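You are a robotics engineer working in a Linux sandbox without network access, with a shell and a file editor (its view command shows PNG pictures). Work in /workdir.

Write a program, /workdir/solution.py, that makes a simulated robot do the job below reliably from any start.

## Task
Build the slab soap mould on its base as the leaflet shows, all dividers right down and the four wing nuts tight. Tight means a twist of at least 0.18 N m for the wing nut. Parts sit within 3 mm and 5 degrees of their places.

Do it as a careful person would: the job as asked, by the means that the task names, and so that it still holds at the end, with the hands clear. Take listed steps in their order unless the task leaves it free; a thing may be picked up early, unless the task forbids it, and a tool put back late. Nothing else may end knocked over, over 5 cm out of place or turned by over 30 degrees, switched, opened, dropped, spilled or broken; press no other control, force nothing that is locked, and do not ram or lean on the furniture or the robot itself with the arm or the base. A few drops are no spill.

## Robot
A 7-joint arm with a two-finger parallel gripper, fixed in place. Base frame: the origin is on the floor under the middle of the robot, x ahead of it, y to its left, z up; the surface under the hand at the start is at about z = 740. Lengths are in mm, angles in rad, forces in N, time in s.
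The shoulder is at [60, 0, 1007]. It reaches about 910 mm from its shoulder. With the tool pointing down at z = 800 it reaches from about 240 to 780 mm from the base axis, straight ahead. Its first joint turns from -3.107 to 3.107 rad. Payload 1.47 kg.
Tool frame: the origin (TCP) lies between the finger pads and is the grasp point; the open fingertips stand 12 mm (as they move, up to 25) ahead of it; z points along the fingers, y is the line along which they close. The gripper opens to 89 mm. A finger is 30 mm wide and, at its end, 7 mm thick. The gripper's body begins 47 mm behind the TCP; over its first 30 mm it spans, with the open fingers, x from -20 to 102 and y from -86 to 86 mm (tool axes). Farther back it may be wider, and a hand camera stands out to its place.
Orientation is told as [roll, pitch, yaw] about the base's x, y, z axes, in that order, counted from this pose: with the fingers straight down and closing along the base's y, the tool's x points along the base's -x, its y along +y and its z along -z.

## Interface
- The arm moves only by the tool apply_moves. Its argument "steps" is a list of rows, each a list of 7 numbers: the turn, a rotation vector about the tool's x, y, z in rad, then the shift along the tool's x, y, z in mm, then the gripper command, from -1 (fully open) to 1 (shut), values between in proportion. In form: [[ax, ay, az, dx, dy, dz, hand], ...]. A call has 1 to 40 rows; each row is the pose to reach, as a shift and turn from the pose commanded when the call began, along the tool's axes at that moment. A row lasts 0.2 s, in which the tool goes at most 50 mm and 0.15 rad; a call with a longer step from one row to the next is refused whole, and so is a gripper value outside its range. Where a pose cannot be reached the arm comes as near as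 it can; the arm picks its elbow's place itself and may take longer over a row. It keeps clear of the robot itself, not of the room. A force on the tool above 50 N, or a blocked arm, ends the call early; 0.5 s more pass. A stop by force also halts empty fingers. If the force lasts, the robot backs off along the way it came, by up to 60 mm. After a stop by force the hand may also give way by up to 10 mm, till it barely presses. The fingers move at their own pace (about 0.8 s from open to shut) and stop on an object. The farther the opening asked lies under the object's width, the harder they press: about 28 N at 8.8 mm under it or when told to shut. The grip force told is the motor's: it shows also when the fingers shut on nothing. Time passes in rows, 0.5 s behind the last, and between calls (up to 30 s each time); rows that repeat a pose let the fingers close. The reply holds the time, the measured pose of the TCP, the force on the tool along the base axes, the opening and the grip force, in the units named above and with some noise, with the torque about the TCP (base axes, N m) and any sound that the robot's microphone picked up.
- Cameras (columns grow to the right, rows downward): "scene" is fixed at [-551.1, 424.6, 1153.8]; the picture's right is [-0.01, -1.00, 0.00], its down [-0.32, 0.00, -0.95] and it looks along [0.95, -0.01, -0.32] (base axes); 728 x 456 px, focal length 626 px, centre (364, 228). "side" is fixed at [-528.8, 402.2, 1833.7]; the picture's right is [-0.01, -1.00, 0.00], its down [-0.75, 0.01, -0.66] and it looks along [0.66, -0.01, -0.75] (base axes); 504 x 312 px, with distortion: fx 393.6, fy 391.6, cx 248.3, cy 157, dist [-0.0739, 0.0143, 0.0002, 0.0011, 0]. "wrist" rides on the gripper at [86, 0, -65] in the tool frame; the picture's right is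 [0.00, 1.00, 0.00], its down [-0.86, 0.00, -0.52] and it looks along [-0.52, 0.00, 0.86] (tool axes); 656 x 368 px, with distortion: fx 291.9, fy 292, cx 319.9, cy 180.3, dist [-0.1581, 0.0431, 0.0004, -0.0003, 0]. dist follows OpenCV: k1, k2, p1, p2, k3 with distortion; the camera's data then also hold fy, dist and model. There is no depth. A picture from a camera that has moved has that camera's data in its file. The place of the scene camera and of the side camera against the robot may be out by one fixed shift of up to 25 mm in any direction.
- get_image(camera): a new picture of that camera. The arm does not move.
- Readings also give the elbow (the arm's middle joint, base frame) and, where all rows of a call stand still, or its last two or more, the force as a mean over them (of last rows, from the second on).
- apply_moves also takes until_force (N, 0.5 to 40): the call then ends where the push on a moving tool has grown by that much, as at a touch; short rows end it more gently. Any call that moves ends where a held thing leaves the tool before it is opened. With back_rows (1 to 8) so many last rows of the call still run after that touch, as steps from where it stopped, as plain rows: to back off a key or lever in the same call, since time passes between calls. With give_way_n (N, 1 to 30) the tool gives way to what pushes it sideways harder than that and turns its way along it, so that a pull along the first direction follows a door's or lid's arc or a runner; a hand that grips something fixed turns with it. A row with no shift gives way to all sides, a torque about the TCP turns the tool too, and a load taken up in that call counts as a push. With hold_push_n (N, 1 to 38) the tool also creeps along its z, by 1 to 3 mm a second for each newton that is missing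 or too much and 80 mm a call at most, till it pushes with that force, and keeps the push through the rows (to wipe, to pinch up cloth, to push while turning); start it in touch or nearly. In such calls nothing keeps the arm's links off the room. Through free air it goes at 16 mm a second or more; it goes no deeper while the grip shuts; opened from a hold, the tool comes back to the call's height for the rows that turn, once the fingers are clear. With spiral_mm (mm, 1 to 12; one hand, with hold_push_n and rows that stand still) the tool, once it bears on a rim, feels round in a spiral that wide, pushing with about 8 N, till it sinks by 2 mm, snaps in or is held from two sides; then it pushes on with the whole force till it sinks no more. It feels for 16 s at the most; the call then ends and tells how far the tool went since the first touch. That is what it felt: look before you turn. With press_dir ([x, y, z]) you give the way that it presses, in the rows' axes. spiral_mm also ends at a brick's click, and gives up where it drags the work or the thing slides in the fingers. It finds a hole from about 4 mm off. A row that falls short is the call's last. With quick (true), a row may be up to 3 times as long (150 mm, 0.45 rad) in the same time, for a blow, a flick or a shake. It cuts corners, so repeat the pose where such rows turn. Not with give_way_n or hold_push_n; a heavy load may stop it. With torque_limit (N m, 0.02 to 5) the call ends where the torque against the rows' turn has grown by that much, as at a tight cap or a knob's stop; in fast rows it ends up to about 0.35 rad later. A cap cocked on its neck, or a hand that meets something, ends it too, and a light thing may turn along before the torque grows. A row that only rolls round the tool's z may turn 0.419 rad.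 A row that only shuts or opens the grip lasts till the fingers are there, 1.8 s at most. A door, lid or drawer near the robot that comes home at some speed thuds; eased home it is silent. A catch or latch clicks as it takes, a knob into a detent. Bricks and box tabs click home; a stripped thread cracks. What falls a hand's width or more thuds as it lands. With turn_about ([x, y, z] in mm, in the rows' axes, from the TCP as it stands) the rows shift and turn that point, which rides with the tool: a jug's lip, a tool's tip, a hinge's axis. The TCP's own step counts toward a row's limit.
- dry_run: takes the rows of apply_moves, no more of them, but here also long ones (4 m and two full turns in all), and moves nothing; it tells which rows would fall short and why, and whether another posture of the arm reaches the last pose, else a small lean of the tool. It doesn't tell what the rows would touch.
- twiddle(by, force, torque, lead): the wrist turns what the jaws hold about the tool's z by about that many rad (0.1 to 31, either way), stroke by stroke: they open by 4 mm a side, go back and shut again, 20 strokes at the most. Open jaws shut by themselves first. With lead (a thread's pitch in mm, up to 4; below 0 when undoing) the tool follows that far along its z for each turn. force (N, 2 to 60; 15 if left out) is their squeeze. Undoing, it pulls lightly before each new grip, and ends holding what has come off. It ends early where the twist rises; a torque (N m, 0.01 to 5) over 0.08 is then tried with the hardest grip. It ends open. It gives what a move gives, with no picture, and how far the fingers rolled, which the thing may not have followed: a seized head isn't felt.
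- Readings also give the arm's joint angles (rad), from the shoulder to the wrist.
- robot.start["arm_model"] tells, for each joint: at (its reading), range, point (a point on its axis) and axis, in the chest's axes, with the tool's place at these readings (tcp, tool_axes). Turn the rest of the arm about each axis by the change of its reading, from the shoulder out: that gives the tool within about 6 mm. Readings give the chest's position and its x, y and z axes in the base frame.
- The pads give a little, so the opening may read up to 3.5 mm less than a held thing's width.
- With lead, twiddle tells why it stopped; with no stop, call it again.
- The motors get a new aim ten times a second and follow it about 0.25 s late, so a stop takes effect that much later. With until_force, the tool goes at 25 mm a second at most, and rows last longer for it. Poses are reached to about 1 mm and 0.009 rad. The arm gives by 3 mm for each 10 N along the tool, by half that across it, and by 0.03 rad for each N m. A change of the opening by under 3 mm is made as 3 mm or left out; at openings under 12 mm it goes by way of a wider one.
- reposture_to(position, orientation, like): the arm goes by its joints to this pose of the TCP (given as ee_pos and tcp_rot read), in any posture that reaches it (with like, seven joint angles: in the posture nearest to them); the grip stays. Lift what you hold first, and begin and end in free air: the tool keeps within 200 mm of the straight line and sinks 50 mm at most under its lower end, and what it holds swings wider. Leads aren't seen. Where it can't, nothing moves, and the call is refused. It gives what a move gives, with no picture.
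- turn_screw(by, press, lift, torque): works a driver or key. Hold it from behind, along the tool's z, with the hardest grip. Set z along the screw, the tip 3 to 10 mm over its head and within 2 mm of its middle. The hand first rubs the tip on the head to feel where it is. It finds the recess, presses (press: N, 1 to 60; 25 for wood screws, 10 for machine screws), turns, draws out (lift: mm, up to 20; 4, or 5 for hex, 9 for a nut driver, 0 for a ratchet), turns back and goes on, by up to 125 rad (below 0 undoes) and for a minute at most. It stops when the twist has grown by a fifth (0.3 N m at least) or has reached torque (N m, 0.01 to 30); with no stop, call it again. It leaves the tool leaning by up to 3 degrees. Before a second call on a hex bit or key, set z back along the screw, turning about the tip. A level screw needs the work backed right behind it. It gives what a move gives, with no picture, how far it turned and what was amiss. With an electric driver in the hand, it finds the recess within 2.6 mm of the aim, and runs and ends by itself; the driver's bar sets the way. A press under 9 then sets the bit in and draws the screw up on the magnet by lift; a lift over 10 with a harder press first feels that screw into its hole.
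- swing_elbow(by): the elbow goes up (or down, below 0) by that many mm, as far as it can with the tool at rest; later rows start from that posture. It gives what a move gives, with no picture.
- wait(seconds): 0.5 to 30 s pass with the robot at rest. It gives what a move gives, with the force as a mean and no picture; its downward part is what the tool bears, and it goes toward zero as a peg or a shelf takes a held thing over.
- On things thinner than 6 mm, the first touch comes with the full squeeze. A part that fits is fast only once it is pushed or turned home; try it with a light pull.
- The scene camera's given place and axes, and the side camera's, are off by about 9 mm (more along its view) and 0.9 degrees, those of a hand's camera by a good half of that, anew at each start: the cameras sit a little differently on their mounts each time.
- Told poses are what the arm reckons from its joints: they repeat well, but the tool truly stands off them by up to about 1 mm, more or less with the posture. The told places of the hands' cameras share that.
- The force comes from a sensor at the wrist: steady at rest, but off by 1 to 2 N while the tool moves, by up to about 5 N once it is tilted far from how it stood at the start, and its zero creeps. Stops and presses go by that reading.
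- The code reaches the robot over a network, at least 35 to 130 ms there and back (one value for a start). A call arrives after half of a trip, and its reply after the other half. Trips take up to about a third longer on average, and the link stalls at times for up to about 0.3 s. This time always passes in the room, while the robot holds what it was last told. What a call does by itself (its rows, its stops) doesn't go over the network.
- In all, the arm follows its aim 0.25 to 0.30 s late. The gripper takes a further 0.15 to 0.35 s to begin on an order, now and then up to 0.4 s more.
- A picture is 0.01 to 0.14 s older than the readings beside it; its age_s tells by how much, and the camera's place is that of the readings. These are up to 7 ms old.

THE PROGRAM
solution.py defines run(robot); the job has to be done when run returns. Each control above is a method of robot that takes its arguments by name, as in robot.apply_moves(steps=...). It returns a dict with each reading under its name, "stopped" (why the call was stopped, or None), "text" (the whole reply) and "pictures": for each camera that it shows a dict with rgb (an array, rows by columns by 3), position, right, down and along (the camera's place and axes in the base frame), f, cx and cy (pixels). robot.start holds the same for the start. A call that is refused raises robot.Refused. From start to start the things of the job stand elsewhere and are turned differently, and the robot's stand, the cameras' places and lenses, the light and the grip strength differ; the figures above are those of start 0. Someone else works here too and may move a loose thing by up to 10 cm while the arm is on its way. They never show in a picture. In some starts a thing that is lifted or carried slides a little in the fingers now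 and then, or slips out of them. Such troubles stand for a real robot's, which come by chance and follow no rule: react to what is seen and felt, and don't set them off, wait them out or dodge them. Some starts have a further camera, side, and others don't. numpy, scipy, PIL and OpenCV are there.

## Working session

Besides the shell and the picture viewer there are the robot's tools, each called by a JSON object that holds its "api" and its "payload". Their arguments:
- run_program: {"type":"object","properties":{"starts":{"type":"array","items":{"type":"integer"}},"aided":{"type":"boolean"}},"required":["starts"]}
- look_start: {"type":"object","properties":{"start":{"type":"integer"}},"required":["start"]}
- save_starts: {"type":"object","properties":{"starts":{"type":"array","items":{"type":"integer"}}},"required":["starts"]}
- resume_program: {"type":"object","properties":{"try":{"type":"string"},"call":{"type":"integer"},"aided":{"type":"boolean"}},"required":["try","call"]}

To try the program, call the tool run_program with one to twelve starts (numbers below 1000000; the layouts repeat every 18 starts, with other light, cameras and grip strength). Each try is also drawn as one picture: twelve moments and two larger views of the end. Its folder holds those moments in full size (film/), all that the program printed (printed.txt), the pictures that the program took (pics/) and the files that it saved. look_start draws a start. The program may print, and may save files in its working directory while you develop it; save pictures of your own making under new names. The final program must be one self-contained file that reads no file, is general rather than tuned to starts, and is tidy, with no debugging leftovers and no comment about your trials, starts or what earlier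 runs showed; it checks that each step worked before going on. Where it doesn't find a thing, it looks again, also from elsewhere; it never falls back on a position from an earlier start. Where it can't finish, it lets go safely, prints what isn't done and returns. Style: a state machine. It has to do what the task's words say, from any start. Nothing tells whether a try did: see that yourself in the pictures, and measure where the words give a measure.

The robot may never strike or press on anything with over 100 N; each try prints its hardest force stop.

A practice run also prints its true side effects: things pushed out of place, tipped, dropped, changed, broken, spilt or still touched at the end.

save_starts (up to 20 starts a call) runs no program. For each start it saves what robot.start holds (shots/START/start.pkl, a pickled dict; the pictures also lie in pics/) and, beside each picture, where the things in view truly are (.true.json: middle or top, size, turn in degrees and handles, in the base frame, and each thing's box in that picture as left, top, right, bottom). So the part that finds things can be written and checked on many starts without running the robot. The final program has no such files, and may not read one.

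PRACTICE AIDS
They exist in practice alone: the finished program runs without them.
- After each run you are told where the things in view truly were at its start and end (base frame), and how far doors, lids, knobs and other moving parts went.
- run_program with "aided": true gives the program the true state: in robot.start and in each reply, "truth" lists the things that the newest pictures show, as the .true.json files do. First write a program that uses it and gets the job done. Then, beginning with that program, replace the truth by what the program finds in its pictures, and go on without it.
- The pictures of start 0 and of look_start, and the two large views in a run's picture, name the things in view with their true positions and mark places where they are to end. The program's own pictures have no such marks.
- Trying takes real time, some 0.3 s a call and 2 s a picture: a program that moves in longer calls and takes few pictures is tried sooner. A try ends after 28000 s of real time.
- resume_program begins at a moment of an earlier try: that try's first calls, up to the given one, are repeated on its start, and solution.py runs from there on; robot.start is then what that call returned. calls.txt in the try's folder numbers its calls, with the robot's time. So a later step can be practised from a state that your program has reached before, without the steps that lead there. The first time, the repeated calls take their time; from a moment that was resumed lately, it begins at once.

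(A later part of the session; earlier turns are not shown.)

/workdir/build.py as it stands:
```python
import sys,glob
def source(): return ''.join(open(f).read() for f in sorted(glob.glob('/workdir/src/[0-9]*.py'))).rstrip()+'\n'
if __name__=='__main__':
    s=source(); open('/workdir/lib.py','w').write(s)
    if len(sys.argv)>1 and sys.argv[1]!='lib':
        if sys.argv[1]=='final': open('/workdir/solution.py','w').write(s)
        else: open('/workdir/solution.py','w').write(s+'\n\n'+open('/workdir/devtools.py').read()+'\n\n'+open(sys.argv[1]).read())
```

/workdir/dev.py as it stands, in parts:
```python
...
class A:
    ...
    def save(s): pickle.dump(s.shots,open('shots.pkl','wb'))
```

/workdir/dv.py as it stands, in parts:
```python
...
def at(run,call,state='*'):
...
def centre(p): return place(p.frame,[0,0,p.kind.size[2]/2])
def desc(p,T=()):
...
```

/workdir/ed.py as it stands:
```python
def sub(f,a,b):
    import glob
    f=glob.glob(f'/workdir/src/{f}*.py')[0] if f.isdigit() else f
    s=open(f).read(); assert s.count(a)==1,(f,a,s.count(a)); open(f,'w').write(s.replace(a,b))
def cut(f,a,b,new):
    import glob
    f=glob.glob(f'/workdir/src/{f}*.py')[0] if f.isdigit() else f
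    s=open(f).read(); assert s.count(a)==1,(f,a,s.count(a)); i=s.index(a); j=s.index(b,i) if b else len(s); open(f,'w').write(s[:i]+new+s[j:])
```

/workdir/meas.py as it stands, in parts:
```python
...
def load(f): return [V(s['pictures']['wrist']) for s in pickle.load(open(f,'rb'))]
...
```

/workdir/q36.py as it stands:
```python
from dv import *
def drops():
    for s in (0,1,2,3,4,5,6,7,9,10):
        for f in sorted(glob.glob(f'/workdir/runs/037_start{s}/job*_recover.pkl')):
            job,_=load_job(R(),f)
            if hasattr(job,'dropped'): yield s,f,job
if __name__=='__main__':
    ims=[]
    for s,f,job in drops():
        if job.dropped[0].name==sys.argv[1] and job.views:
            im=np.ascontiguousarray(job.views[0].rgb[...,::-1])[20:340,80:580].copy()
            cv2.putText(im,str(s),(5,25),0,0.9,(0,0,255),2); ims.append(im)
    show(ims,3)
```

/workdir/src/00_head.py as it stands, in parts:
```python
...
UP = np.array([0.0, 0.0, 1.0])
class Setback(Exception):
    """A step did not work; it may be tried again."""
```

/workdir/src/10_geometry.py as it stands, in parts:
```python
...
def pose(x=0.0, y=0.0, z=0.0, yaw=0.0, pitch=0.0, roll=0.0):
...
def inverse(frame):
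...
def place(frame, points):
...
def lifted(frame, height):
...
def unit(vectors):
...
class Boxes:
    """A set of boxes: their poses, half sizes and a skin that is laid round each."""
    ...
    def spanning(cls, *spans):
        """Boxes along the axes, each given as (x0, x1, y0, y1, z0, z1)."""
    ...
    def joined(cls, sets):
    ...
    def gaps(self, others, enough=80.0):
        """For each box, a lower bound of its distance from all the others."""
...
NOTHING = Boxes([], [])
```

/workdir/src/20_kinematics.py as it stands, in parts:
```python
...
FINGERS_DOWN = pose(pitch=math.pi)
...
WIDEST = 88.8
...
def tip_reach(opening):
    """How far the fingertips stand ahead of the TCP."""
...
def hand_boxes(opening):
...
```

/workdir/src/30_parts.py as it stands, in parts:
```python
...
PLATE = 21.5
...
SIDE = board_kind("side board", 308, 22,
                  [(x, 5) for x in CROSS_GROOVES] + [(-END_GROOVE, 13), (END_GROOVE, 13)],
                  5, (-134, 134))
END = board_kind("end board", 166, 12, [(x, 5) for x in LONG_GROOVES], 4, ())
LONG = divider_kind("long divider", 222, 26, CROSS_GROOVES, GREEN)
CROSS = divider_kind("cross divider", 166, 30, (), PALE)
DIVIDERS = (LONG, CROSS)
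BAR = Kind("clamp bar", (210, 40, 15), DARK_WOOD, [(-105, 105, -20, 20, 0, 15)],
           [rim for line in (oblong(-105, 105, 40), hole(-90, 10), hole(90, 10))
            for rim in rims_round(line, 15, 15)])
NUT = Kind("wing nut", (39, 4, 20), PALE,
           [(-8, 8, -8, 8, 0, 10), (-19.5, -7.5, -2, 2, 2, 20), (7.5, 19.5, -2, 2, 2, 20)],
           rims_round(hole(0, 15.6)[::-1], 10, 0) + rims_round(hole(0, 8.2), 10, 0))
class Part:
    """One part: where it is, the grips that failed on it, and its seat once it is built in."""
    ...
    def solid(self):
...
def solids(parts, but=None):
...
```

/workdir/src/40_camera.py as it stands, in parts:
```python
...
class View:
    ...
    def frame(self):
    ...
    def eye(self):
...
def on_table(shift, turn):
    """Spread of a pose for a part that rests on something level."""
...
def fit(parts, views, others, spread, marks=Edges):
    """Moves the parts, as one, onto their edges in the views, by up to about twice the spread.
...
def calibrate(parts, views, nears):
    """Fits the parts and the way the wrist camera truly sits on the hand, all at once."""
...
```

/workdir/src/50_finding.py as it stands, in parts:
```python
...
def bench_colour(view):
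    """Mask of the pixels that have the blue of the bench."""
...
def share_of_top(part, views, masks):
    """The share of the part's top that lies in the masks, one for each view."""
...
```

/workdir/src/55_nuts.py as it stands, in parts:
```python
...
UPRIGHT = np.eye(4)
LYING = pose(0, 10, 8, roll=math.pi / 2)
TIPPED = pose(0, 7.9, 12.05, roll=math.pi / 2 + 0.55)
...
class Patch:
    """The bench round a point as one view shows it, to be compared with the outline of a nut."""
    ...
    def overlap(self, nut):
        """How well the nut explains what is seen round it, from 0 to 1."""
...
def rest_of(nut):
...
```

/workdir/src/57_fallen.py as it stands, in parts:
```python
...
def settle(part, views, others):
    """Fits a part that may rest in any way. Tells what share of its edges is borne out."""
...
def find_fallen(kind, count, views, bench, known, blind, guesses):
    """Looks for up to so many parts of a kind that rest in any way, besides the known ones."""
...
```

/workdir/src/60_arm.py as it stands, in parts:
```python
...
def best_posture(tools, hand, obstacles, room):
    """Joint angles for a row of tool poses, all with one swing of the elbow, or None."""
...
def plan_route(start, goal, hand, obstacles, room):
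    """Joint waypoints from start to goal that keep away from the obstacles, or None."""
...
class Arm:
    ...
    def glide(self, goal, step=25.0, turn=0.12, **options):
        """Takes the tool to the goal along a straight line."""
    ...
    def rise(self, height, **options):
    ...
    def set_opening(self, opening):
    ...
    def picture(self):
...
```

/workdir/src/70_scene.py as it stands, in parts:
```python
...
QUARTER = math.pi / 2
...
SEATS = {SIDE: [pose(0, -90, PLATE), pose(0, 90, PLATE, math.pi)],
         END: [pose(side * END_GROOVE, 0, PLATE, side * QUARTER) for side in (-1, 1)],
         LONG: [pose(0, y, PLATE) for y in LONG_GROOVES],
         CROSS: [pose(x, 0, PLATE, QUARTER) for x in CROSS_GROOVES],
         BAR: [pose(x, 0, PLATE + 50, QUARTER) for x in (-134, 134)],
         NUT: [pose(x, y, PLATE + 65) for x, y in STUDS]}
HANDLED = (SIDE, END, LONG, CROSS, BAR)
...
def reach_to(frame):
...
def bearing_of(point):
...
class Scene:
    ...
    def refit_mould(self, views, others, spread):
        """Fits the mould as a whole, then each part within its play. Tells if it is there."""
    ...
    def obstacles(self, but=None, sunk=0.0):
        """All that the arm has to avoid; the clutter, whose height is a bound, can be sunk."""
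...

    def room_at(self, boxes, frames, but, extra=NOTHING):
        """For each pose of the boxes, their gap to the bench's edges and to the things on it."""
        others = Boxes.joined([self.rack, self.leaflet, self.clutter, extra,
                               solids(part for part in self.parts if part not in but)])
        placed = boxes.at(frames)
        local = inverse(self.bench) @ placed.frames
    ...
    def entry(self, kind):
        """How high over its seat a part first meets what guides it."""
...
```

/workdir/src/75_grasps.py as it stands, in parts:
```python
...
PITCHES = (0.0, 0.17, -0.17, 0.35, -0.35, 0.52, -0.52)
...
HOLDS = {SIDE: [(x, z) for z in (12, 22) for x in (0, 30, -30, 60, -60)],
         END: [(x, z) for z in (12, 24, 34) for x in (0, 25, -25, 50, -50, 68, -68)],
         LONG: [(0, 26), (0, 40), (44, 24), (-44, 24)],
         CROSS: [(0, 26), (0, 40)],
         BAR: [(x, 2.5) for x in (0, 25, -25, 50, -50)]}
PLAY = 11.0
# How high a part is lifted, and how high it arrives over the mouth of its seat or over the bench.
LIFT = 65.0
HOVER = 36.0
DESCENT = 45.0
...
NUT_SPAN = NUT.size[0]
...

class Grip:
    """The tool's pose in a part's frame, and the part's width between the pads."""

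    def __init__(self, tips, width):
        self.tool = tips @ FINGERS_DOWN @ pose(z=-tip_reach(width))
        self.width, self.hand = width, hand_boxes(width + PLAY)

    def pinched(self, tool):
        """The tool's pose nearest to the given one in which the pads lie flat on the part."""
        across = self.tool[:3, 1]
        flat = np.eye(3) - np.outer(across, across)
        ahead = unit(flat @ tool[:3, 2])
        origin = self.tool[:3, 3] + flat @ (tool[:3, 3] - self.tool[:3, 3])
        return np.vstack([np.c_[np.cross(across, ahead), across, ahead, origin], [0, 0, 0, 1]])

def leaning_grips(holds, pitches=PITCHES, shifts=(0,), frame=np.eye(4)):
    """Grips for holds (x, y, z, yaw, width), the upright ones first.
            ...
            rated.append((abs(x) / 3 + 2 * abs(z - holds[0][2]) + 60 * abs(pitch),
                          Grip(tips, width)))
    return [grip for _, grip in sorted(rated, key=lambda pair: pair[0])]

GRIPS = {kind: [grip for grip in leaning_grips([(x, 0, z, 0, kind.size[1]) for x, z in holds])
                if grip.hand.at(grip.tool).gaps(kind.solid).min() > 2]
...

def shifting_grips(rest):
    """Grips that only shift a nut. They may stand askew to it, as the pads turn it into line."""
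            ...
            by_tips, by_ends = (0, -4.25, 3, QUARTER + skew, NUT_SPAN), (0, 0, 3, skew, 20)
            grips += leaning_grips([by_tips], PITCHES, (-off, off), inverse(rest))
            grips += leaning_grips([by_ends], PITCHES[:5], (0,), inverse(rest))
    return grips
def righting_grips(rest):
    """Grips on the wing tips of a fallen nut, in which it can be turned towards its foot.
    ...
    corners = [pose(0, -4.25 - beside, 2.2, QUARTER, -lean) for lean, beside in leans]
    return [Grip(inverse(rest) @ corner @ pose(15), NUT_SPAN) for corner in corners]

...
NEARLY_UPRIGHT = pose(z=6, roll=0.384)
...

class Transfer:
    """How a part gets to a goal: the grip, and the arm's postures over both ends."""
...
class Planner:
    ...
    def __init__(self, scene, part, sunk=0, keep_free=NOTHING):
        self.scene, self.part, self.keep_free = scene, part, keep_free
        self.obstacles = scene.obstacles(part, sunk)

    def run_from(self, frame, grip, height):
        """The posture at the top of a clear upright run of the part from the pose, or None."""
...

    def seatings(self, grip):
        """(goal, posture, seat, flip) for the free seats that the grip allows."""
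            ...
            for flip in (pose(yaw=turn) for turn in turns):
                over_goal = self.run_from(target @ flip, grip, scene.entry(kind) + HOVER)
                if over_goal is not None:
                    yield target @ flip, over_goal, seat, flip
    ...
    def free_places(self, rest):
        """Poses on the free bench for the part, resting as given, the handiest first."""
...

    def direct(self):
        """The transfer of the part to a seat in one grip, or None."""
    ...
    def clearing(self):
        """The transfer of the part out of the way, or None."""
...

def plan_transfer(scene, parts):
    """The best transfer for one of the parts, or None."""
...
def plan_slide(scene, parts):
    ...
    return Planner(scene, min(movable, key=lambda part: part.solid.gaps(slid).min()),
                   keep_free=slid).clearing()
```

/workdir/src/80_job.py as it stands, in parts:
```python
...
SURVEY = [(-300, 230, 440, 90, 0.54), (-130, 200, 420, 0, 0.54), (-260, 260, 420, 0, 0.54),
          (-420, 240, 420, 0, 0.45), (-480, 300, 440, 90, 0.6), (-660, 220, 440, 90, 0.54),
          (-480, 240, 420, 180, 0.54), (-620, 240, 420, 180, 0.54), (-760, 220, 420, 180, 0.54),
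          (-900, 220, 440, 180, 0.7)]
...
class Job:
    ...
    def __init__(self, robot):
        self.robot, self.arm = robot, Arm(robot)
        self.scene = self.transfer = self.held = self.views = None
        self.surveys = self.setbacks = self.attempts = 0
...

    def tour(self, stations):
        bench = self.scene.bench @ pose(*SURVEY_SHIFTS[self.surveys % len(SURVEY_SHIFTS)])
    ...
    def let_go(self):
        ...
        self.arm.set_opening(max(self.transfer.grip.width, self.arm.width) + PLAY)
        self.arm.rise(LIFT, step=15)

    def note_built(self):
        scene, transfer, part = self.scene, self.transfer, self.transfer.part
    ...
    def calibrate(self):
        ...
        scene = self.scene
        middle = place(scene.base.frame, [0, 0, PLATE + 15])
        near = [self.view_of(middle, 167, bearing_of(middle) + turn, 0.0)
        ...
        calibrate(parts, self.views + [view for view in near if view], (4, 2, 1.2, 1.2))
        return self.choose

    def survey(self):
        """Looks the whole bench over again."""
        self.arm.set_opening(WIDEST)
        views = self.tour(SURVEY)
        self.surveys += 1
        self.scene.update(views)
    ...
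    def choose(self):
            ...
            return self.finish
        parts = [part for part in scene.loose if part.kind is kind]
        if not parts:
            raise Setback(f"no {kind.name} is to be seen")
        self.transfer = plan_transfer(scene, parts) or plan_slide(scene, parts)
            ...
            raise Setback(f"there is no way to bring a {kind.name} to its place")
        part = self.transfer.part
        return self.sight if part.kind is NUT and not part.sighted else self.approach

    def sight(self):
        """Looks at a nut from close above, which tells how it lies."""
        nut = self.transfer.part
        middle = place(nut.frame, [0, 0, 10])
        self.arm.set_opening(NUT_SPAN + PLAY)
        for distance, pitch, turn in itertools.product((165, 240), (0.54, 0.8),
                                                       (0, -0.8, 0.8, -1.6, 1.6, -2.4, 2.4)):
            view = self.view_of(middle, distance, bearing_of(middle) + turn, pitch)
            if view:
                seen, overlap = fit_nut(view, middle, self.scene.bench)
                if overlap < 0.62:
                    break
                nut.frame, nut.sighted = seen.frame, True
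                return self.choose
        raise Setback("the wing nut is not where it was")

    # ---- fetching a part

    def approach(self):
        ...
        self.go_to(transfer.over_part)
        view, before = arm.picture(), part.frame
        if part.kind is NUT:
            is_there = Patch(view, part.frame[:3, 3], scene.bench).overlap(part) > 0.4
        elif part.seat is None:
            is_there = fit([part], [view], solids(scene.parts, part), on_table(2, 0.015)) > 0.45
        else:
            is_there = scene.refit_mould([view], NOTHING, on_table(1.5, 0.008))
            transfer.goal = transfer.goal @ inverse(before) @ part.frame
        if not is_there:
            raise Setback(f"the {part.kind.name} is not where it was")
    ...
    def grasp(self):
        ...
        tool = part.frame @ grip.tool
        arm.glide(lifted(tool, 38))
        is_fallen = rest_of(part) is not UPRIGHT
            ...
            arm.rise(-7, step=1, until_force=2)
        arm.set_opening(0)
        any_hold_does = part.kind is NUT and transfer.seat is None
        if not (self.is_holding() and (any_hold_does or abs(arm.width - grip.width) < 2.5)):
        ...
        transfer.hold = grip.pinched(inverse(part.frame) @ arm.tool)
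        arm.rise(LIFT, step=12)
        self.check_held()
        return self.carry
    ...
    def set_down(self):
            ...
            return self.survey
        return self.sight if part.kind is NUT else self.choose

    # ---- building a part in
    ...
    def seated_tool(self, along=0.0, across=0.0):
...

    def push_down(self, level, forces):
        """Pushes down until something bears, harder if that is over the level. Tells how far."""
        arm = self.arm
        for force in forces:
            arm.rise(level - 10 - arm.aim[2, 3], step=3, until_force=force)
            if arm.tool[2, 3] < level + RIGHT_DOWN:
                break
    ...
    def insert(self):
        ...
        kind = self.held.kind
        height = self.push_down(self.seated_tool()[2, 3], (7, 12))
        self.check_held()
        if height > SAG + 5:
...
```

```bash
cd /workdir && cat > e_.py <<'E'
from ed import *
cut('75','class Grip:','    def pinched(','''class Grip:
    """The tool's pose in a part's frame, and the part's width between the pads.

    A grip that feels goes on down until the fingers touch what the part lies on. Where the
    fingers would not fit into the mould, the part is let go so many mm short of its seat.
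    """

    def __init__(self, tips, width, feels=False, short=0.0):
        self.tool = tips @ FINGERS_DOWN @ pose(z=-tip_reach(width))
        self.width, self.hand = width, hand_boxes(width + PLAY)
        self.feels, self.short = feels, short

''')
sub('75','def leaning_grips(holds, pitches=PITCHES, shifts=(0,), frame=np.eye(4)):','''def drawn_back(tool, distance):
    """The tool's pose after backing off along its pads, as nearly upward as they allow."""
    across, ahead = tool[:3, 1], tool[:3, 2]
    return pose(*distance * unit(UP - across * across[2] - ahead * abs(across[2]))) @ tool


def leaning_grips(holds, pitches=PITCHES, shifts=(0,), frame=np.eye(4), feels=False):''')
sub('75','Grip(tips, width)))','Grip(tips, width, feels)))')
cut('75','GRIPS = {kind:','def shifting_grips(','''def face_grips(kind, holds):
    return [grip for grip in leaning_grips([(x, 0, z, 0, kind.size[1]) for x, z in holds])
            if grip.hand.at(grip.tool).gaps(kind.solid).min() > 2]


def tab_grips(kind):
    """Grips across a divider's tab, for a hand that leans out of the divider's plane."""
    leans_and_corners = [(0.0, -9, 50), (0.45, -6, 56), (0.8, -4, 58), (0.96, 0.2, 58),
                         (0.8, 0.2, 58), (1.2, 0.2, 60)]
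    return [Grip(pose(yaw=side) @ pose(0, y, z, QUARTER, lean) @ pose(15, yaw=flip),
                 2 * kind.solid.halves[1, 0], y > 0, 25.0)
            for lean, y, z in leans_and_corners for side in (0, math.pi) for flip in (0, math.pi)]


def on_face(kind, side):
    """How a part rests on the bench when its +y (side 1) or its -y (side -1) looks up."""
    return pose(0, side * kind.solid.halves[0, 2], kind.size[1] / 2, roll=side * QUARTER)


def edge_grips(kind, places):
    """Grips across the height of a part that lies on one of its faces."""
    width = 46 if kind in DIVIDERS else kind.size[2]
    holds = [(x, 0, z, 0, width) for z in {0, int(kind.size[1] / 8) * 4} for x in places]
    return [grip for side in (1, -1) for grip in leaning_grips(
        holds, PITCHES[:5], frame=inverse(on_face(kind, side)), feels=kind in DIVIDERS)]


GRIPS = {kind: face_grips(kind, holds) for kind, holds in HOLDS.items()}
GRIPS[NUT] = leaning_grips([(0, 0, 11, 0, 4)], [0.0])
# For parts that have fallen: grips to seat them, to shift them and to stand them up.
SPARE_GRIPS = {kind: GRIPS[kind] + face_grips(kind, SPARE_HOLDS[kind])
               + (tab_grips(kind) if kind in DIVIDERS else []) for kind in HANDLED}
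FLAT_GRIPS = {kind: edge_grips(kind, places) for kind, places in FLAT_HOLDS.items()}
RAISING_GRIPS = {kind: edge_grips(kind, (60, -60)) for kind in (SIDE, END, BAR)}


''')
sub('75','PLAY = 11.0\n','''SPARE_HOLDS = {SIDE: [(x, 35) for x in (0, 30, -30, 60, -60)],
               END: [],
               LONG: [(0, 52), (44, 35), (-44, 35), (88, 26), (-88, 26)],
               CROSS: [(0, 52), (54, 24), (-54, 24), (54, 35), (-54, 35)],
               BAR: [(x, 7) for x in (0, 25, -25, 50, -50)]}
FLAT_HOLDS = {SIDE: (0, 40, -40), END: (0, 40, -40), LONG: (44, -44, 88, -88),
              CROSS: (50, -50, 66, -66), BAR: (0, 40, -40)}
PLAY = 11.0
''')
sub('75','''            grips += leaning_grips([by_tips], PITCHES, (-off, off), inverse(rest))
            grips += leaning_grips([by_ends], PITCHES[:5], (0,), inverse(rest))''','''            grips += leaning_grips([by_tips], PITCHES, (-off, off), inverse(rest), True)
            grips += leaning_grips([by_ends], PITCHES[:5], (0,), inverse(rest), True)''')
sub('75','@ pose(15), NUT_SPAN) for corner','@ pose(15), NUT_SPAN, True) for corner')
cut('75','    def run_from(','    def seatings(','''        self.grips = (SPARE_GRIPS if part.has_fallen else GRIPS)[part.kind]

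    def run_from(self, tool, grip, end):
        """The posture at the end of a clear straight run of the tool, or None."""
        is_near = reach_to(tool @ pose(z=-247)) < 715 and tool[2, 2] < 0.1
        if not is_near or grip.hand.at(tool).gaps(self.obstacles).min() < 1:
            return None
        joints = best_posture(np.linspace(tool, end, 4), grip.hand, self.obstacles, 1.0)
        return None if joints is None else joints[-1]

    def taking_from(self, frame, grip):
        return self.run_from(frame @ grip.tool, grip, drawn_back(frame @ grip.tool, LIFT))

    def lowering_to(self, frame, grip, height):
        return self.run_from(frame @ grip.tool, grip, lifted(frame @ grip.tool, height))

    def comes_free(self, grip):
        """Whether the part can be drawn out from among the others in this grip."""
        part, tool = self.part, self.part.frame @ grip.tool
        way = [drawn_back(tool, distance) @ inverse(grip.tool) for distance in (8, 20, 40)]
        return part.kind.solid.at(way).gaps(solids(self.scene.parts, part)).min() > -2

    def takings(self, grips):
        """Those of the grips that can take the part where it is, each with its posture."""
        part = self.part
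        for grip in grips:
            if grip not in part.spurned and (part.seat is not None or self.comes_free(grip)):
                over_part = self.taking_from(part.frame, grip)
                if over_part is not None:
                    yield grip, over_part

''')
sub('75','''        self.obstacles = scene.obstacles(part, sunk)

''','''        self.obstacles = scene.obstacles(part, sunk)
''')
sub('75','''                over_goal = self.run_from(target @ flip, grip, scene.entry(kind) + HOVER)
''','''                over_goal = self.lowering_to(lifted(target @ flip, grip.short), grip,
                                             scene.entry(kind) + HOVER - grip.short)
''')
cut('75','    def direct(self):','def plan_transfer(','''    def edge_places(self):
        """Poses in which the part stands askew on the bench's front edge, one end over it."""
        goals = [self.scene.bench @ pose(x, 18, 0, yaw) for x in np.arange(-1000, -90, 25.0)
                 for yaw in np.radians([45, 135, -45, -135, 35, 145, -35, -145, 60, 120, -60, -120])]
        goals.sort(key=lambda goal: abs(reach_to(goal) - 520))
        others = self.scene.things([self.part])
        return [goal for goal in goals if self.part.kind.solid.at(goal).gaps(others).min() > 15]

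    def direct(self):
        """The transfer of the part to a seat in one grip, or None."""
        if self.part.kind is NUT and rest_of(self.part) is not UPRIGHT:
            return None
        for grip, over_part in self.takings(self.grips):
            for seating in self.seatings(grip):
                return Transfer(self.part, grip, over_part, *seating)
        return None

    def aside(self, grips, goals, next_grip, falling=np.eye(4), tries=2):
        """The transfer of the part to a place where the next grip can take it, or None.

        Once let go there, it may move on by falling.
        """
        for grip, over_part in itertools.islice(self.takings(grips), tries):
            for goal in goals[:600]:
                over_goal = self.lowering_to(goal, grip, DESCENT)
                if over_goal is not None and self.taking_from(goal @ falling, next_grip) is not None:
                    return Transfer(self.part, grip, over_part, goal, over_goal)
        return None

    def resting(self):
        """The rest on the bench that is nearest to the part's own, and the grips to shift it in."""
        part, upward = self.part, self.part.frame[2, 1]
        if part.kind is NUT:
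            return rest_of(part), shifting_grips(rest_of(part))
        if abs(upward) < 0.7:
            return UPRIGHT, [] if part.kind in DIVIDERS else self.grips
        return on_face(part.kind, np.sign(upward)), FLAT_GRIPS[part.kind]

    def shift(self, next_grip=None):
        """The transfer of the part, resting as it does, to a handier place, or None."""
        rest, grips = self.resting()
        next_grip = next_grip or next((grip for grip in grips if suits(grip, rest)), None)
        return next_grip and self.aside(grips, self.free_places(rest), next_grip)

    def indirect(self):
        """The transfer that brings the part nearer to a state in which it can be seated."""
        kind, (rest, _) = self.part.kind, self.resting()
        later_rest = rest if kind in DIVIDERS else UPRIGHT
        wanted = next((grip for grip in self.grips
                       if suits(grip, later_rest) and any(self.seatings(grip))), None)
        if wanted is None:
            return None
        if rest is later_rest:
            return self.shift(wanted)
        if kind is not NUT:
            grips = [grip for grip in RAISING_GRIPS[kind] if suits(grip, rest)]
            return self.aside(grips, self.edge_places(), wanted, tries=8) or self.shift(grips[0])
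        if rest is TIPPED:
            let_go, fallen, next_grip = lifted(LYING, 4), LYING, righting_grips(LYING)[0]
        else:
            let_go, fallen, next_grip = NEARLY_UPRIGHT, UPRIGHT, wanted
        grips = righting_grips(rest)
        return (self.aside(grips, self.free_places(let_go), next_grip, inverse(let_go) @ fallen)
                or self.shift(grips[0]))


''')
sub('75','''class Transfer:''','''def suits(grip, rest):
    """Whether the hand stays over the bench when it takes a part that rests so."""
    bench = Boxes.spanning((-500, 500, -500, 500, -500, 0))
    return grip.hand.at(rest @ grip.tool).gaps(bench).min() > 1


class Transfer:''')
sub('75','keep_free=slid).clearing()','keep_free=slid).shift()')
sub('70','''    def room_at(self, boxes, frames, but, extra=NOTHING):
        """For each pose of the boxes, their gap to the bench's edges and to the things on it."""
        others = Boxes.joined([self.rack, self.leaflet, self.clutter, extra,
                               solids(part for part in self.parts if part not in but)])
''','''    def things(self, but):
        """All that is on the bench, but for some parts."""
        return Boxes.joined([self.rack, self.leaflet, self.clutter,
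                             solids(part for part in self.parts if part not in but)])

    def room_at(self, boxes, frames, but, extra=NOTHING):
        """For each pose of the boxes, their gap to the bench's edges and to the things on it."""
        others = Boxes.joined([self.things(but), extra])
''')
# ---- job
sub('80','''        self.scene = self.transfer = self.held = self.views = None''','''        self.scene = self.transfer = self.held = self.views = self.last_fetched = None''')
sub('80','''    def tour(self, stations):''','''    def circle(self, point, distance, pitch):
        """Pictures of the point from all round."""
        views = [self.view_of(point, distance, bearing_of(point) + turn, pitch)
                 for turn in (-2.3, -0.8, 0.8, 2.3)]
        return [view for view in views if view]

    def tour(self, stations):''')
cut('80','''        middle = place(scene.base.frame, [0, 0, PLATE + 15])''','''        return self.choose

    def survey''','''        near = self.circle(place(scene.base.frame, [0, 0, PLATE + 15]), 167, 0.0)
        parts = [part for part in scene.parts if part.kind is not NUT]
        calibrate(parts, self.views + near, (4, 2, 1.2, 1.2))
''')
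sub('80','''        """Looks the whole bench over again."""
        self.arm.set_opening(WIDEST)
        views = self.tour(SURVEY)
''','''        """Looks the whole bench over again, and from nearer where a part was last fetched."""
        self.arm.set_opening(WIDEST)
        views = [] if self.last_fetched is None else self.look_at(self.last_fetched, 320)
        views += self.tour(SURVEY)
''')
sub('80','''    def tour(self, stations):''','''    def look_at(self, point, distance):
        """Pictures of the point from all round, and from straight above."""
        above = self.view_of(point, distance, bearing_of(point), 0.54)
        return self.circle(point, distance, 0.1) + ([above] if above else [])

    def tour(self, stations):''')
sub('80','''        parts = [part for part in scene.loose if part.kind is kind]
''','''        parts = [part for part in scene.loose if part.kind is kind]
        parts.sort(key=lambda part: -part.middle[2] * part.has_fallen)
''')
sub('80','''        part = self.transfer.part
        return self.sight if part.kind is NUT and not part.sighted else self.approach

    def sight(self):
        """Looks at a nut from close above, which tells how it lies."""
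        nut = self.transfer.part
        middle = place(nut.frame, [0, 0, 10])
''','''        part = self.transfer.part
        if not part.needs_sight:
            return self.approach
        return self.sight_nut if part.kind is NUT else self.sight_fallen

    def sight_fallen(self):
        """Looks at a fallen part from close by, which tells how it rests."""
        part = self.transfer.part
        self.arm.set_opening(WIDEST)
        views = self.look_at(part.middle, 260)
        if len(views) < 2 or settle(part, views, solids(self.scene.parts, part)) < 0.55:
            raise Setback(f"the {part.kind.name} is not where it was")
        part.needs_sight = False
        return self.choose

    def sight_nut(self):
        """Looks at a nut from close above, which tells how it lies."""
        nut = self.transfer.part
        middle = nut.middle
''')
sub('80','nut.frame, nut.sighted = seen.frame, True','nut.frame, nut.needs_sight = seen.frame, False')
sub('80','''        view, before = arm.picture(), part.frame
        if part.kind is NUT:
            is_there = Patch(view, part.frame[:3, 3], scene.bench).overlap(part) > 0.4
        elif part.seat is None:
            is_there = fit([part], [view], solids(scene.parts, part), on_table(2, 0.015)) > 0.45
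        else:
            is_there = scene.refit_mould([view], NOTHING, on_table(1.5, 0.008))
            transfer.goal = transfer.goal @ inverse(before) @ part.frame
''','''        view, before, others = arm.picture(), part.frame, solids(scene.parts, part)
        self.last_fetched = part.middle
        if part.seat is not None:
            is_there = scene.refit_mould([view], NOTHING, on_table(1.5, 0.008))
            transfer.goal = transfer.goal @ inverse(before) @ part.frame
        elif part.kind is NUT:
            is_there = Patch(view, part.frame[:3, 3], scene.bench).overlap(part) > 0.4
        elif part.has_fallen:
            is_there = fit([part], [view], others, CLOSELY_PLACED / 3, Creases) > 0.35
        else:
            is_there = fit([part], [view], others, on_table(2, 0.015)) > 0.45
''')
cut('80','''        arm.glide(lifted(tool, 38))''','''        arm.set_opening(0)
        any_hold''','''        arm.glide(drawn_back(tool, 38))
        arm.glide(tool, step=5, until_force=5)
        if np.linalg.norm(arm.tool[:3, 3] - tool[:3, 3]) > 3 and arm.tool[2, 3] > tool[2, 3] + 2:
            part.spurned.append(grip)
            raise Setback(f"the fingers met something by the {part.kind.name}")
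        if part.kind is not NUT and not part.has_fallen:
            view = arm.picture()
            if share_of_top(part, [view], [bench_colour(view)]) > 0.1:
                raise Setback(f"the {part.kind.name} is not between the fingers as it should be")
        if grip.feels and not arm.stopped:
            arm.glide(drawn_back(arm.aim, -7), step=1, until_force=2)
''')
sub('80','''        arm.rise(LIFT, step=12)
''','''        arm.glide(drawn_back(arm.aim, LIFT), step=12)
''')
sub('80','''        self.arm.rise(LIFT, step=15)

    def note_built''','''        self.arm.glide(drawn_back(self.arm.aim, LIFT), step=15)

    def note_built''')
sub('80','''        return self.sight if part.kind is NUT else self.choose
''','''        if part.kind is NUT:
            return self.sight_nut
        return self.sight_fallen if part.has_fallen else self.choose
''')
sub('80','''        height = self.push_down(self.seated_tool()[2, 3], (7, 12))
''','''        level, short = self.seated_tool()[2, 3], self.transfer.grip.short
        height = self.push_down(level, (7, 12), short or -10)
''')
sub('80','''    def push_down(self, level, forces):
        """Pushes down until something bears, harder if that is over the level. Tells how far."""
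        arm = self.arm
        for force in forces:
            arm.rise(level - 10 - arm.aim[2, 3], step=3, until_force=force)
''','''    def push_down(self, level, forces, lowest=-10):
        """Pushes down until something bears, harder if that is over the level. Tells how far."""
        arm = self.arm
        for force in forces:
            arm.rise(level + lowest - arm.aim[2, 3], step=3, until_force=force)
''')
E
python3 e_.py && python3 build.py lib && cat > q44.py <<'E'
import dv
from dv import *
from q36 import drops
def gdesc(T):
    t=T.part.frame@T.grip.tool; g=T.grip; tips=g.tool@pose(z=tip_reach(g.width)); e=T.goal@g.tool
    return f"w={g.width:.0f} tips={tips[:3,3].round()} dir={g.tool[:3,2].round(2)} tilt {np.degrees(np.arccos(-t[2,2])):.0f}->{np.degrees(np.arccos(-e[2,2])):.0f} {'feels' if g.feels else ''} {'SEAT' if T.seat is not None else 'aside '+str(place(inverse(sc.bench),T.goal[:3,3]).round())}"
def upgrade(sc):
    for p in sc.parts: p.has_fallen=False; p.needs_sight=p.kind is NUT
def build_up_to(sc,kind):
    for k in SEATS:
        if k is kind: break
        for seat in SEATS[k]:
            p=Part(k,sc.base.frame@seat); p.seat=seat; sc.built.append(p)
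        sc.loose=[p for p in sc.loose if p.kind is not k]
if __name__=='__main__':
  for s,f,job in drops():
    if s not in map(int,sys.argv[1:]): continue
    kind,spot,ch,origin=job.dropped; sc=job.scene; V=job.views; upgrade(sc)
    T=[t for t in ch if t['name']==kind.name]
    if not T or len(V)<3: continue
    moved=[p for p in sc.loose if p.kind is not NUT and any(t['name']==p.kind.name and np.linalg.norm(t['centre']-centre(p))<8 for t in ch)]
    known=[sc.base]+[p for p in sc.loose if p.kind is not NUT and p not in moved]
    c=f'fall/{s}_{kind.name[:4]}.npy'
    if not os.path.exists(c): np.save(c,[p.frame for p in find_fallen(kind,1+sum(p.kind is kind for p in moved),V,sc.bench,known,sc.leaflet,[])])
    F=[Part(kind,x,True) for x in np.load(c)]
    sc.loose=[p for p in sc.loose if not(p in moved and p.kind is kind)]+F
    build_up_to(sc,kind)
    for p in F:
        if p.solid.gaps(solids(sc.built)).min()<-2: print(s,desc(p),'in the mould');continue
        t=time.time(); tr=plan_transfer(sc,[p]); t=time.time()-t
        out='NONE'
        if tr:
            hand=Boxes.joined([hand_boxes(tr.grip.width),kind.solid.at(inverse(tr.hold))]); r=plan_route(tr.over_part,tr.over_goal,hand,sc.obstacles(p),12); out=gdesc(tr)+f' route {r and len(r)}'
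        print(s,desc(p),f'{t:.0f}s',out,flush=True)
E
export OMP_NUM_THREADS=1; python3 q44.py 0 1 2 3 4 > o1.txt 2>&1 & python3 q44.py 5 6 7 9 10 > o2.txt 2>&1; wait; cat o1.txt o2.txt | sed 's/ divider//; s/ board//; s/  */ /g'
```

```text
0 long [607. 196. 779.] yaw 42 tilt 9 0s w=4 tips=[44. 0. 24.] dir=[ 0. 0. -1.] tilt 9->0 SEAT route 3
0 long [630. 111. 751.] yaw -141 tilt 110 2s NONE
0 cross [547. 204. 792.] yaw -136 tilt 0 0s w=4 tips=[ 0. 0. 40.] dir=[ 0. 0. -1.] tilt 0->0 SEAT route 2
0 end [141. 662. 746.] yaw -140 tilt 89 1s w=50 tips=[-60. -4. 25.] dir=[ 0. -1. -0.] tilt 1->90 aside [-800. 18. 0.] route 3
0 clamp bar [370. 181. 747.] yaw -43 tilt 0 0s w=40 tips=[0. 0. 2.] dir=[ 0. 0. -1.] tilt 0->0 SEAT route 2
1 long [616. 173. 788.] yaw 44 tilt 31 2s NONE
1 long [615. 153. 778.] yaw -135 tilt 8 2s NONE
1 cross [468. 330. 763.] yaw 55 tilt 90 in the mould
1 side [152. 532. 765.] yaw -135 tilt 1 0s w=22 tips=[ 0. 0. 12.] dir=[ 0. 0. -1.] tilt 1->0 SEAT route 2
1 clamp bar [229. 248. 747.] yaw -50 tilt 0 0s w=40 tips=[0. 0. 2.] dir=[ 0. 0. -1.] tilt 0->0 SEAT route 2
2 long [635. 104. 782.] yaw 38 tilt 45 1s NONE
2 long [648. 132. 779.] yaw -142 tilt 9 1s NONE
2 cross [589. 204. 780.] yaw -142 tilt 0 0s w=4 tips=[ 0. 0. 26.] dir=[ 0. 0. -1.] tilt 0->0 SEAT route 2
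2 side [287. 430. 800.] yaw -118 tilt 19 1s NONE
3 long [571. 252. 794.] yaw 128 tilt 90 0s w=26 tips=[ 0. 6. 46.] dir=[-0. -0.93 -0.36] tilt 21->69 feels SEAT route 3
3 cross [523. 394. 772.] yaw 166 tilt 101 in the mould
3 side [296. 458. 788.] yaw -102 tilt 0 0s w=22 tips=[ 0. 0. 12.] dir=[ 0. 0. -1.] tilt 0->0 SEAT route 1
3 clamp bar [398. 209. 748.] yaw -0 tilt 0 0s w=40 tips=[-25. 0. 2.] dir=[ 0. 0. -1.] tilt 0->0 SEAT route 3
4 long [658. 406. 802.] yaw -88 tilt 72 1s NONE
4 end [139. 627. 765.] yaw -136 tilt 1 0s w=12 tips=[ 0. 0. 12.] dir=[ 0. 0. -1.] tilt 1->0 SEAT route 1
4 end [248. 752. 765.] yaw -115 tilt 0 0s w=12 tips=[25. 0. 12.] dir=[-0.17 0. -0.99] tilt 10->10 SEAT route 3
4 clamp bar [421. 223. 756.] yaw -63 tilt 4 0s w=40 tips=[0. 0. 2.] dir=[ 0. 0. -1.] tilt 4->0 SEAT route 2
5 long [ 432. -234. 781.] yaw 179 tilt 35 0s w=26 tips=[ 0. 6. 50.] dir=[-0. -0. -1.] tilt 35->0 SEAT route 2
5 cross [ 536. -210. 792.] yaw 4 tilt 6 0s w=4 tips=[54. 0. 35.] dir=[ 0. 0. -1.] tilt 6->0 SEAT route 2
5 side [494. 253. 751.] yaw -175 tilt 89 2s NONE
5 clamp bar [303. 133. 747.] yaw 88 tilt 0 0s w=40 tips=[-50. 0. 2.] dir=[ 0. 0. -1.] tilt 0->0 SEAT route 2
6 long [782. 402. 769.] yaw -126 tilt 90 2s NONE
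6 cross [623. 293. 779.] yaw -124 tilt 0 0s w=4 tips=[ 0. 0. 26.] dir=[ 0. 0. -1.] tilt 0->0 SEAT route 2
6 cross [644. 279. 779.] yaw 56 tilt 2 0s w=4 tips=[ 0. 0. 26.] dir=[ 0. 0. -1.] tilt 2->0 SEAT route 2
6 cross [706. 238. 779.] yaw 56 tilt 9 0s w=30 tips=[ 0. 8. 49.] dir=[-0. -0.43 -0.9 ] tilt 17->26 SEAT route 2
6 end [ 98. 633. 745.] yaw -125 tilt 90 1s w=50 tips=[60. 4. 25.] dir=[ 0. 1. -0.] tilt 0->90 aside [-775. 18. 0.] route 2
7 long [533. 222. 792.] yaw -3 tilt 75 0s w=26 tips=[-0. -8. 49.] dir=[ 0. 0.43 -0.9 ] tilt 52->26 SEAT route 2
7 long [628. 261. 779.] yaw -133 tilt 8 1s NONE
7 cross [549. 336. 779.] yaw -133 tilt 9 0s w=30 tips=[ 0. 6. 50.] dir=[ 0. 0. -1.] tilt 9->0 SEAT route 2
7 cross [526. 358. 779.] yaw -133 tilt 9 0s w=30 tips=[ 0. 6. 50.] dir=[ 0. 0. -1.] tilt 9->0 SEAT route 2
7 side [173. 635. 752.] yaw -132 tilt 90 1s w=50 tips=[60. -3. 25.] dir=[-0.17 -0.99 -0. ] tilt 10->90 aside [-175. 18. 0.] route 2
7 clamp bar [231. 443. 763.] yaw -85 tilt 10 in the mould
9 long [639. 166. 766.] yaw -157 tilt 110 1s NONE
9 cross [620. 264. 779.] yaw -157 tilt 5 0s w=4 tips=[ 0. 0. 26.] dir=[ 0. 0. -1.] tilt 5->0 SEAT route 2
9 cross [632. 236. 779.] yaw 23 tilt 8 0s w=4 tips=[ 0. 0. 40.] dir=[ 0. 0. -1.] tilt 8->0 SEAT route 2
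9 clamp bar [380. 127. 748.] yaw -46 tilt 1 0s w=40 tips=[-25. 0. 2.] dir=[ 0. 0. -1.] tilt 1->0 SEAT route 2
10 cross [557. -1. 792.] yaw -105 tilt 99 in the mould
10 cross [567. -89. 779.] yaw -169 tilt 8 0s w=4 tips=[54. 0. 35.] dir=[ 0. 0. -1.] tilt 8->0 SEAT route 2
10 cross [561. -58. 780.] yaw -169 tilt 8 1s NONE
10 end [437. 493. 766.] yaw 179 tilt 0 0s w=12 tips=[ 0. 0. 12.] dir=[ 0. 0. -1.] tilt 0->0 SEAT route 2
10 clamp bar [440. 151. 763.] yaw 71 tilt 17 in the mould
```

```bash
cd /workdir && ls && wc -l src/*.py && cat build.py && cat ed.py && cat sm.py
```

```text
__pycache__
build.py
dev.py
devtools.py
dv.py
e1.py
e2.py
e3.py
e4.py
e5.py
e_.py
ed.py
fall
fallen.py
fl.sh
lib.py
lib_old.py
m1.py
m2.py
m3.py
m4.py
m5.py
m6.py
meas.py
mont.py
o.sh
o1.txt
o2.txt
ov.py
p.out
pics
pl.py
plan.py
q1.py
q10.py
q11.py
q12.py
q13.py
q14.py
q15.py
q16.py
q17.py
q18.py
q19.py
q2.py
q20.py
q21.py
q22.py
q23.py
q24.py
q25.py
q26.py
q3.py
q30.py
q31.py
q32.py
q33.py
q33b.py
q34.py
q35.py
q36.py
q37.py
q38.py
q39.py
q4.py
q40.py
q41.py
q42.py
q43.py
q44.py
q5.py
q6.py
q7.py
q8.py
q9.py
reach.py
resume.txt
runs
sheet.py
shots
showp.py
sm.py
solution.py
src
src_v1
src_v2
src_v3
src_v4
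src_v5
src_v6
start0
t1.py
t2.py
t3.py
t4.py
t5.py
t6.py
t7.py
t8.py
t9.py
tr.py
try_.py
tv.py
v
x1.npy
x_a.py
x_b.py
x_c.py
x_d.py
x_e.py
x_f.py
x_r.py
x_survey.py
    23 src/00_head.py
   125 src/10_geometry.py
   103 src/20_kinematics.py
   135 src/30_parts.py
   249 src/40_camera.py
   247 src/50_finding.py
   108 src/55_nuts.py
   198 src/57_fallen.py
   180 src/60_arm.py
   155 src/70_scene.py
   342 src/75_grasps.py
   491 src/80_job.py
  2356 total
import sys,glob
def source(): return ''.join(open(f).read() for f in sorted(glob.glob('/workdir/src/[0-9]*.py'))).rstrip()+'\n'
if __name__=='__main__':
    s=source(); open('/workdir/lib.py','w').write(s)
    if len(sys.argv)>1 and sys.argv[1]!='lib':
        if sys.argv[1]=='final': open('/workdir/solution.py','w').write(s)
        else: open('/workdir/solution.py','w').write(s+'\n\n'+open('/workdir/devtools.py').read()+'\n\n'+open(sys.argv[1]).read())
def sub(f,a,b):
    import glob
    f=glob.glob(f'/workdir/src/{f}*.py')[0] if f.isdigit() else f
    s=open(f).read(); assert s.count(a)==1,(f,a,s.count(a)); open(f,'w').write(s.replace(a,b))
def cut(f,a,b,new):
    import glob
    f=glob.glob(f'/workdir/src/{f}*.py')[0] if f.isdigit() else f
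    s=open(f).read(); assert s.count(a)==1,(f,a,s.count(a)); i=s.index(a); j=s.index(b,i) if b else len(s); open(f,'w').write(s[:i]+new+s[j:])
"""summary of runs: python3 sm.py 024"""
import sys,re,glob
for f in sorted(glob.glob(f'/workdir/runs/{sys.argv[1]}*/log.txt')):
    L=open(f).read().split('\n'); S=[l for l in L if l.startswith('==')]
    ex=[]
    for l in L:
        if l.startswith('== '): cur=' '.join(l.split()[1:5])
        if l.startswith(('Setback','Not done','The mould is','Traceback')) or 'Error' in l or 'REFUSED' in l: ex.append(f'[{cur}] '+l[:110])
        elif 'SLID' in l and not re.search(r'\d\d\d?\.\d* .*-3\d\.',l): ex.append(f'[{cur}] '+l.strip().split('true-model')[1])
        elif 'left the tool' in l and l.startswith('#'): pass
        elif re.search('heard|sound|thud|crack|left the tool|above 50|blocked|falls? short',l): ex.append(f'[{cur}] '+re.sub(r".*\]","",l)[:110])
    tr=[]
    for l in L:
        if l.startswith('== '): on=l.split()[2]=='enter'; tr+=[0] if on else []
        elif l.startswith('#') and on and 'until_force' not in l and ' n=1 ' not in l: tr[-1]+=1
    n=lambda k:sum(l.split()[2]==k for l in S)
    print(f.split('/')[-2],S[-1][3:] if S else '',{k:n(k) for k in('survey','slide','set_down','align','tighten')},'trials',tr); [print('    ',e) for e in ex[:int(sys.argv[2]) if len(sys.argv)>2 else 10]]
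```

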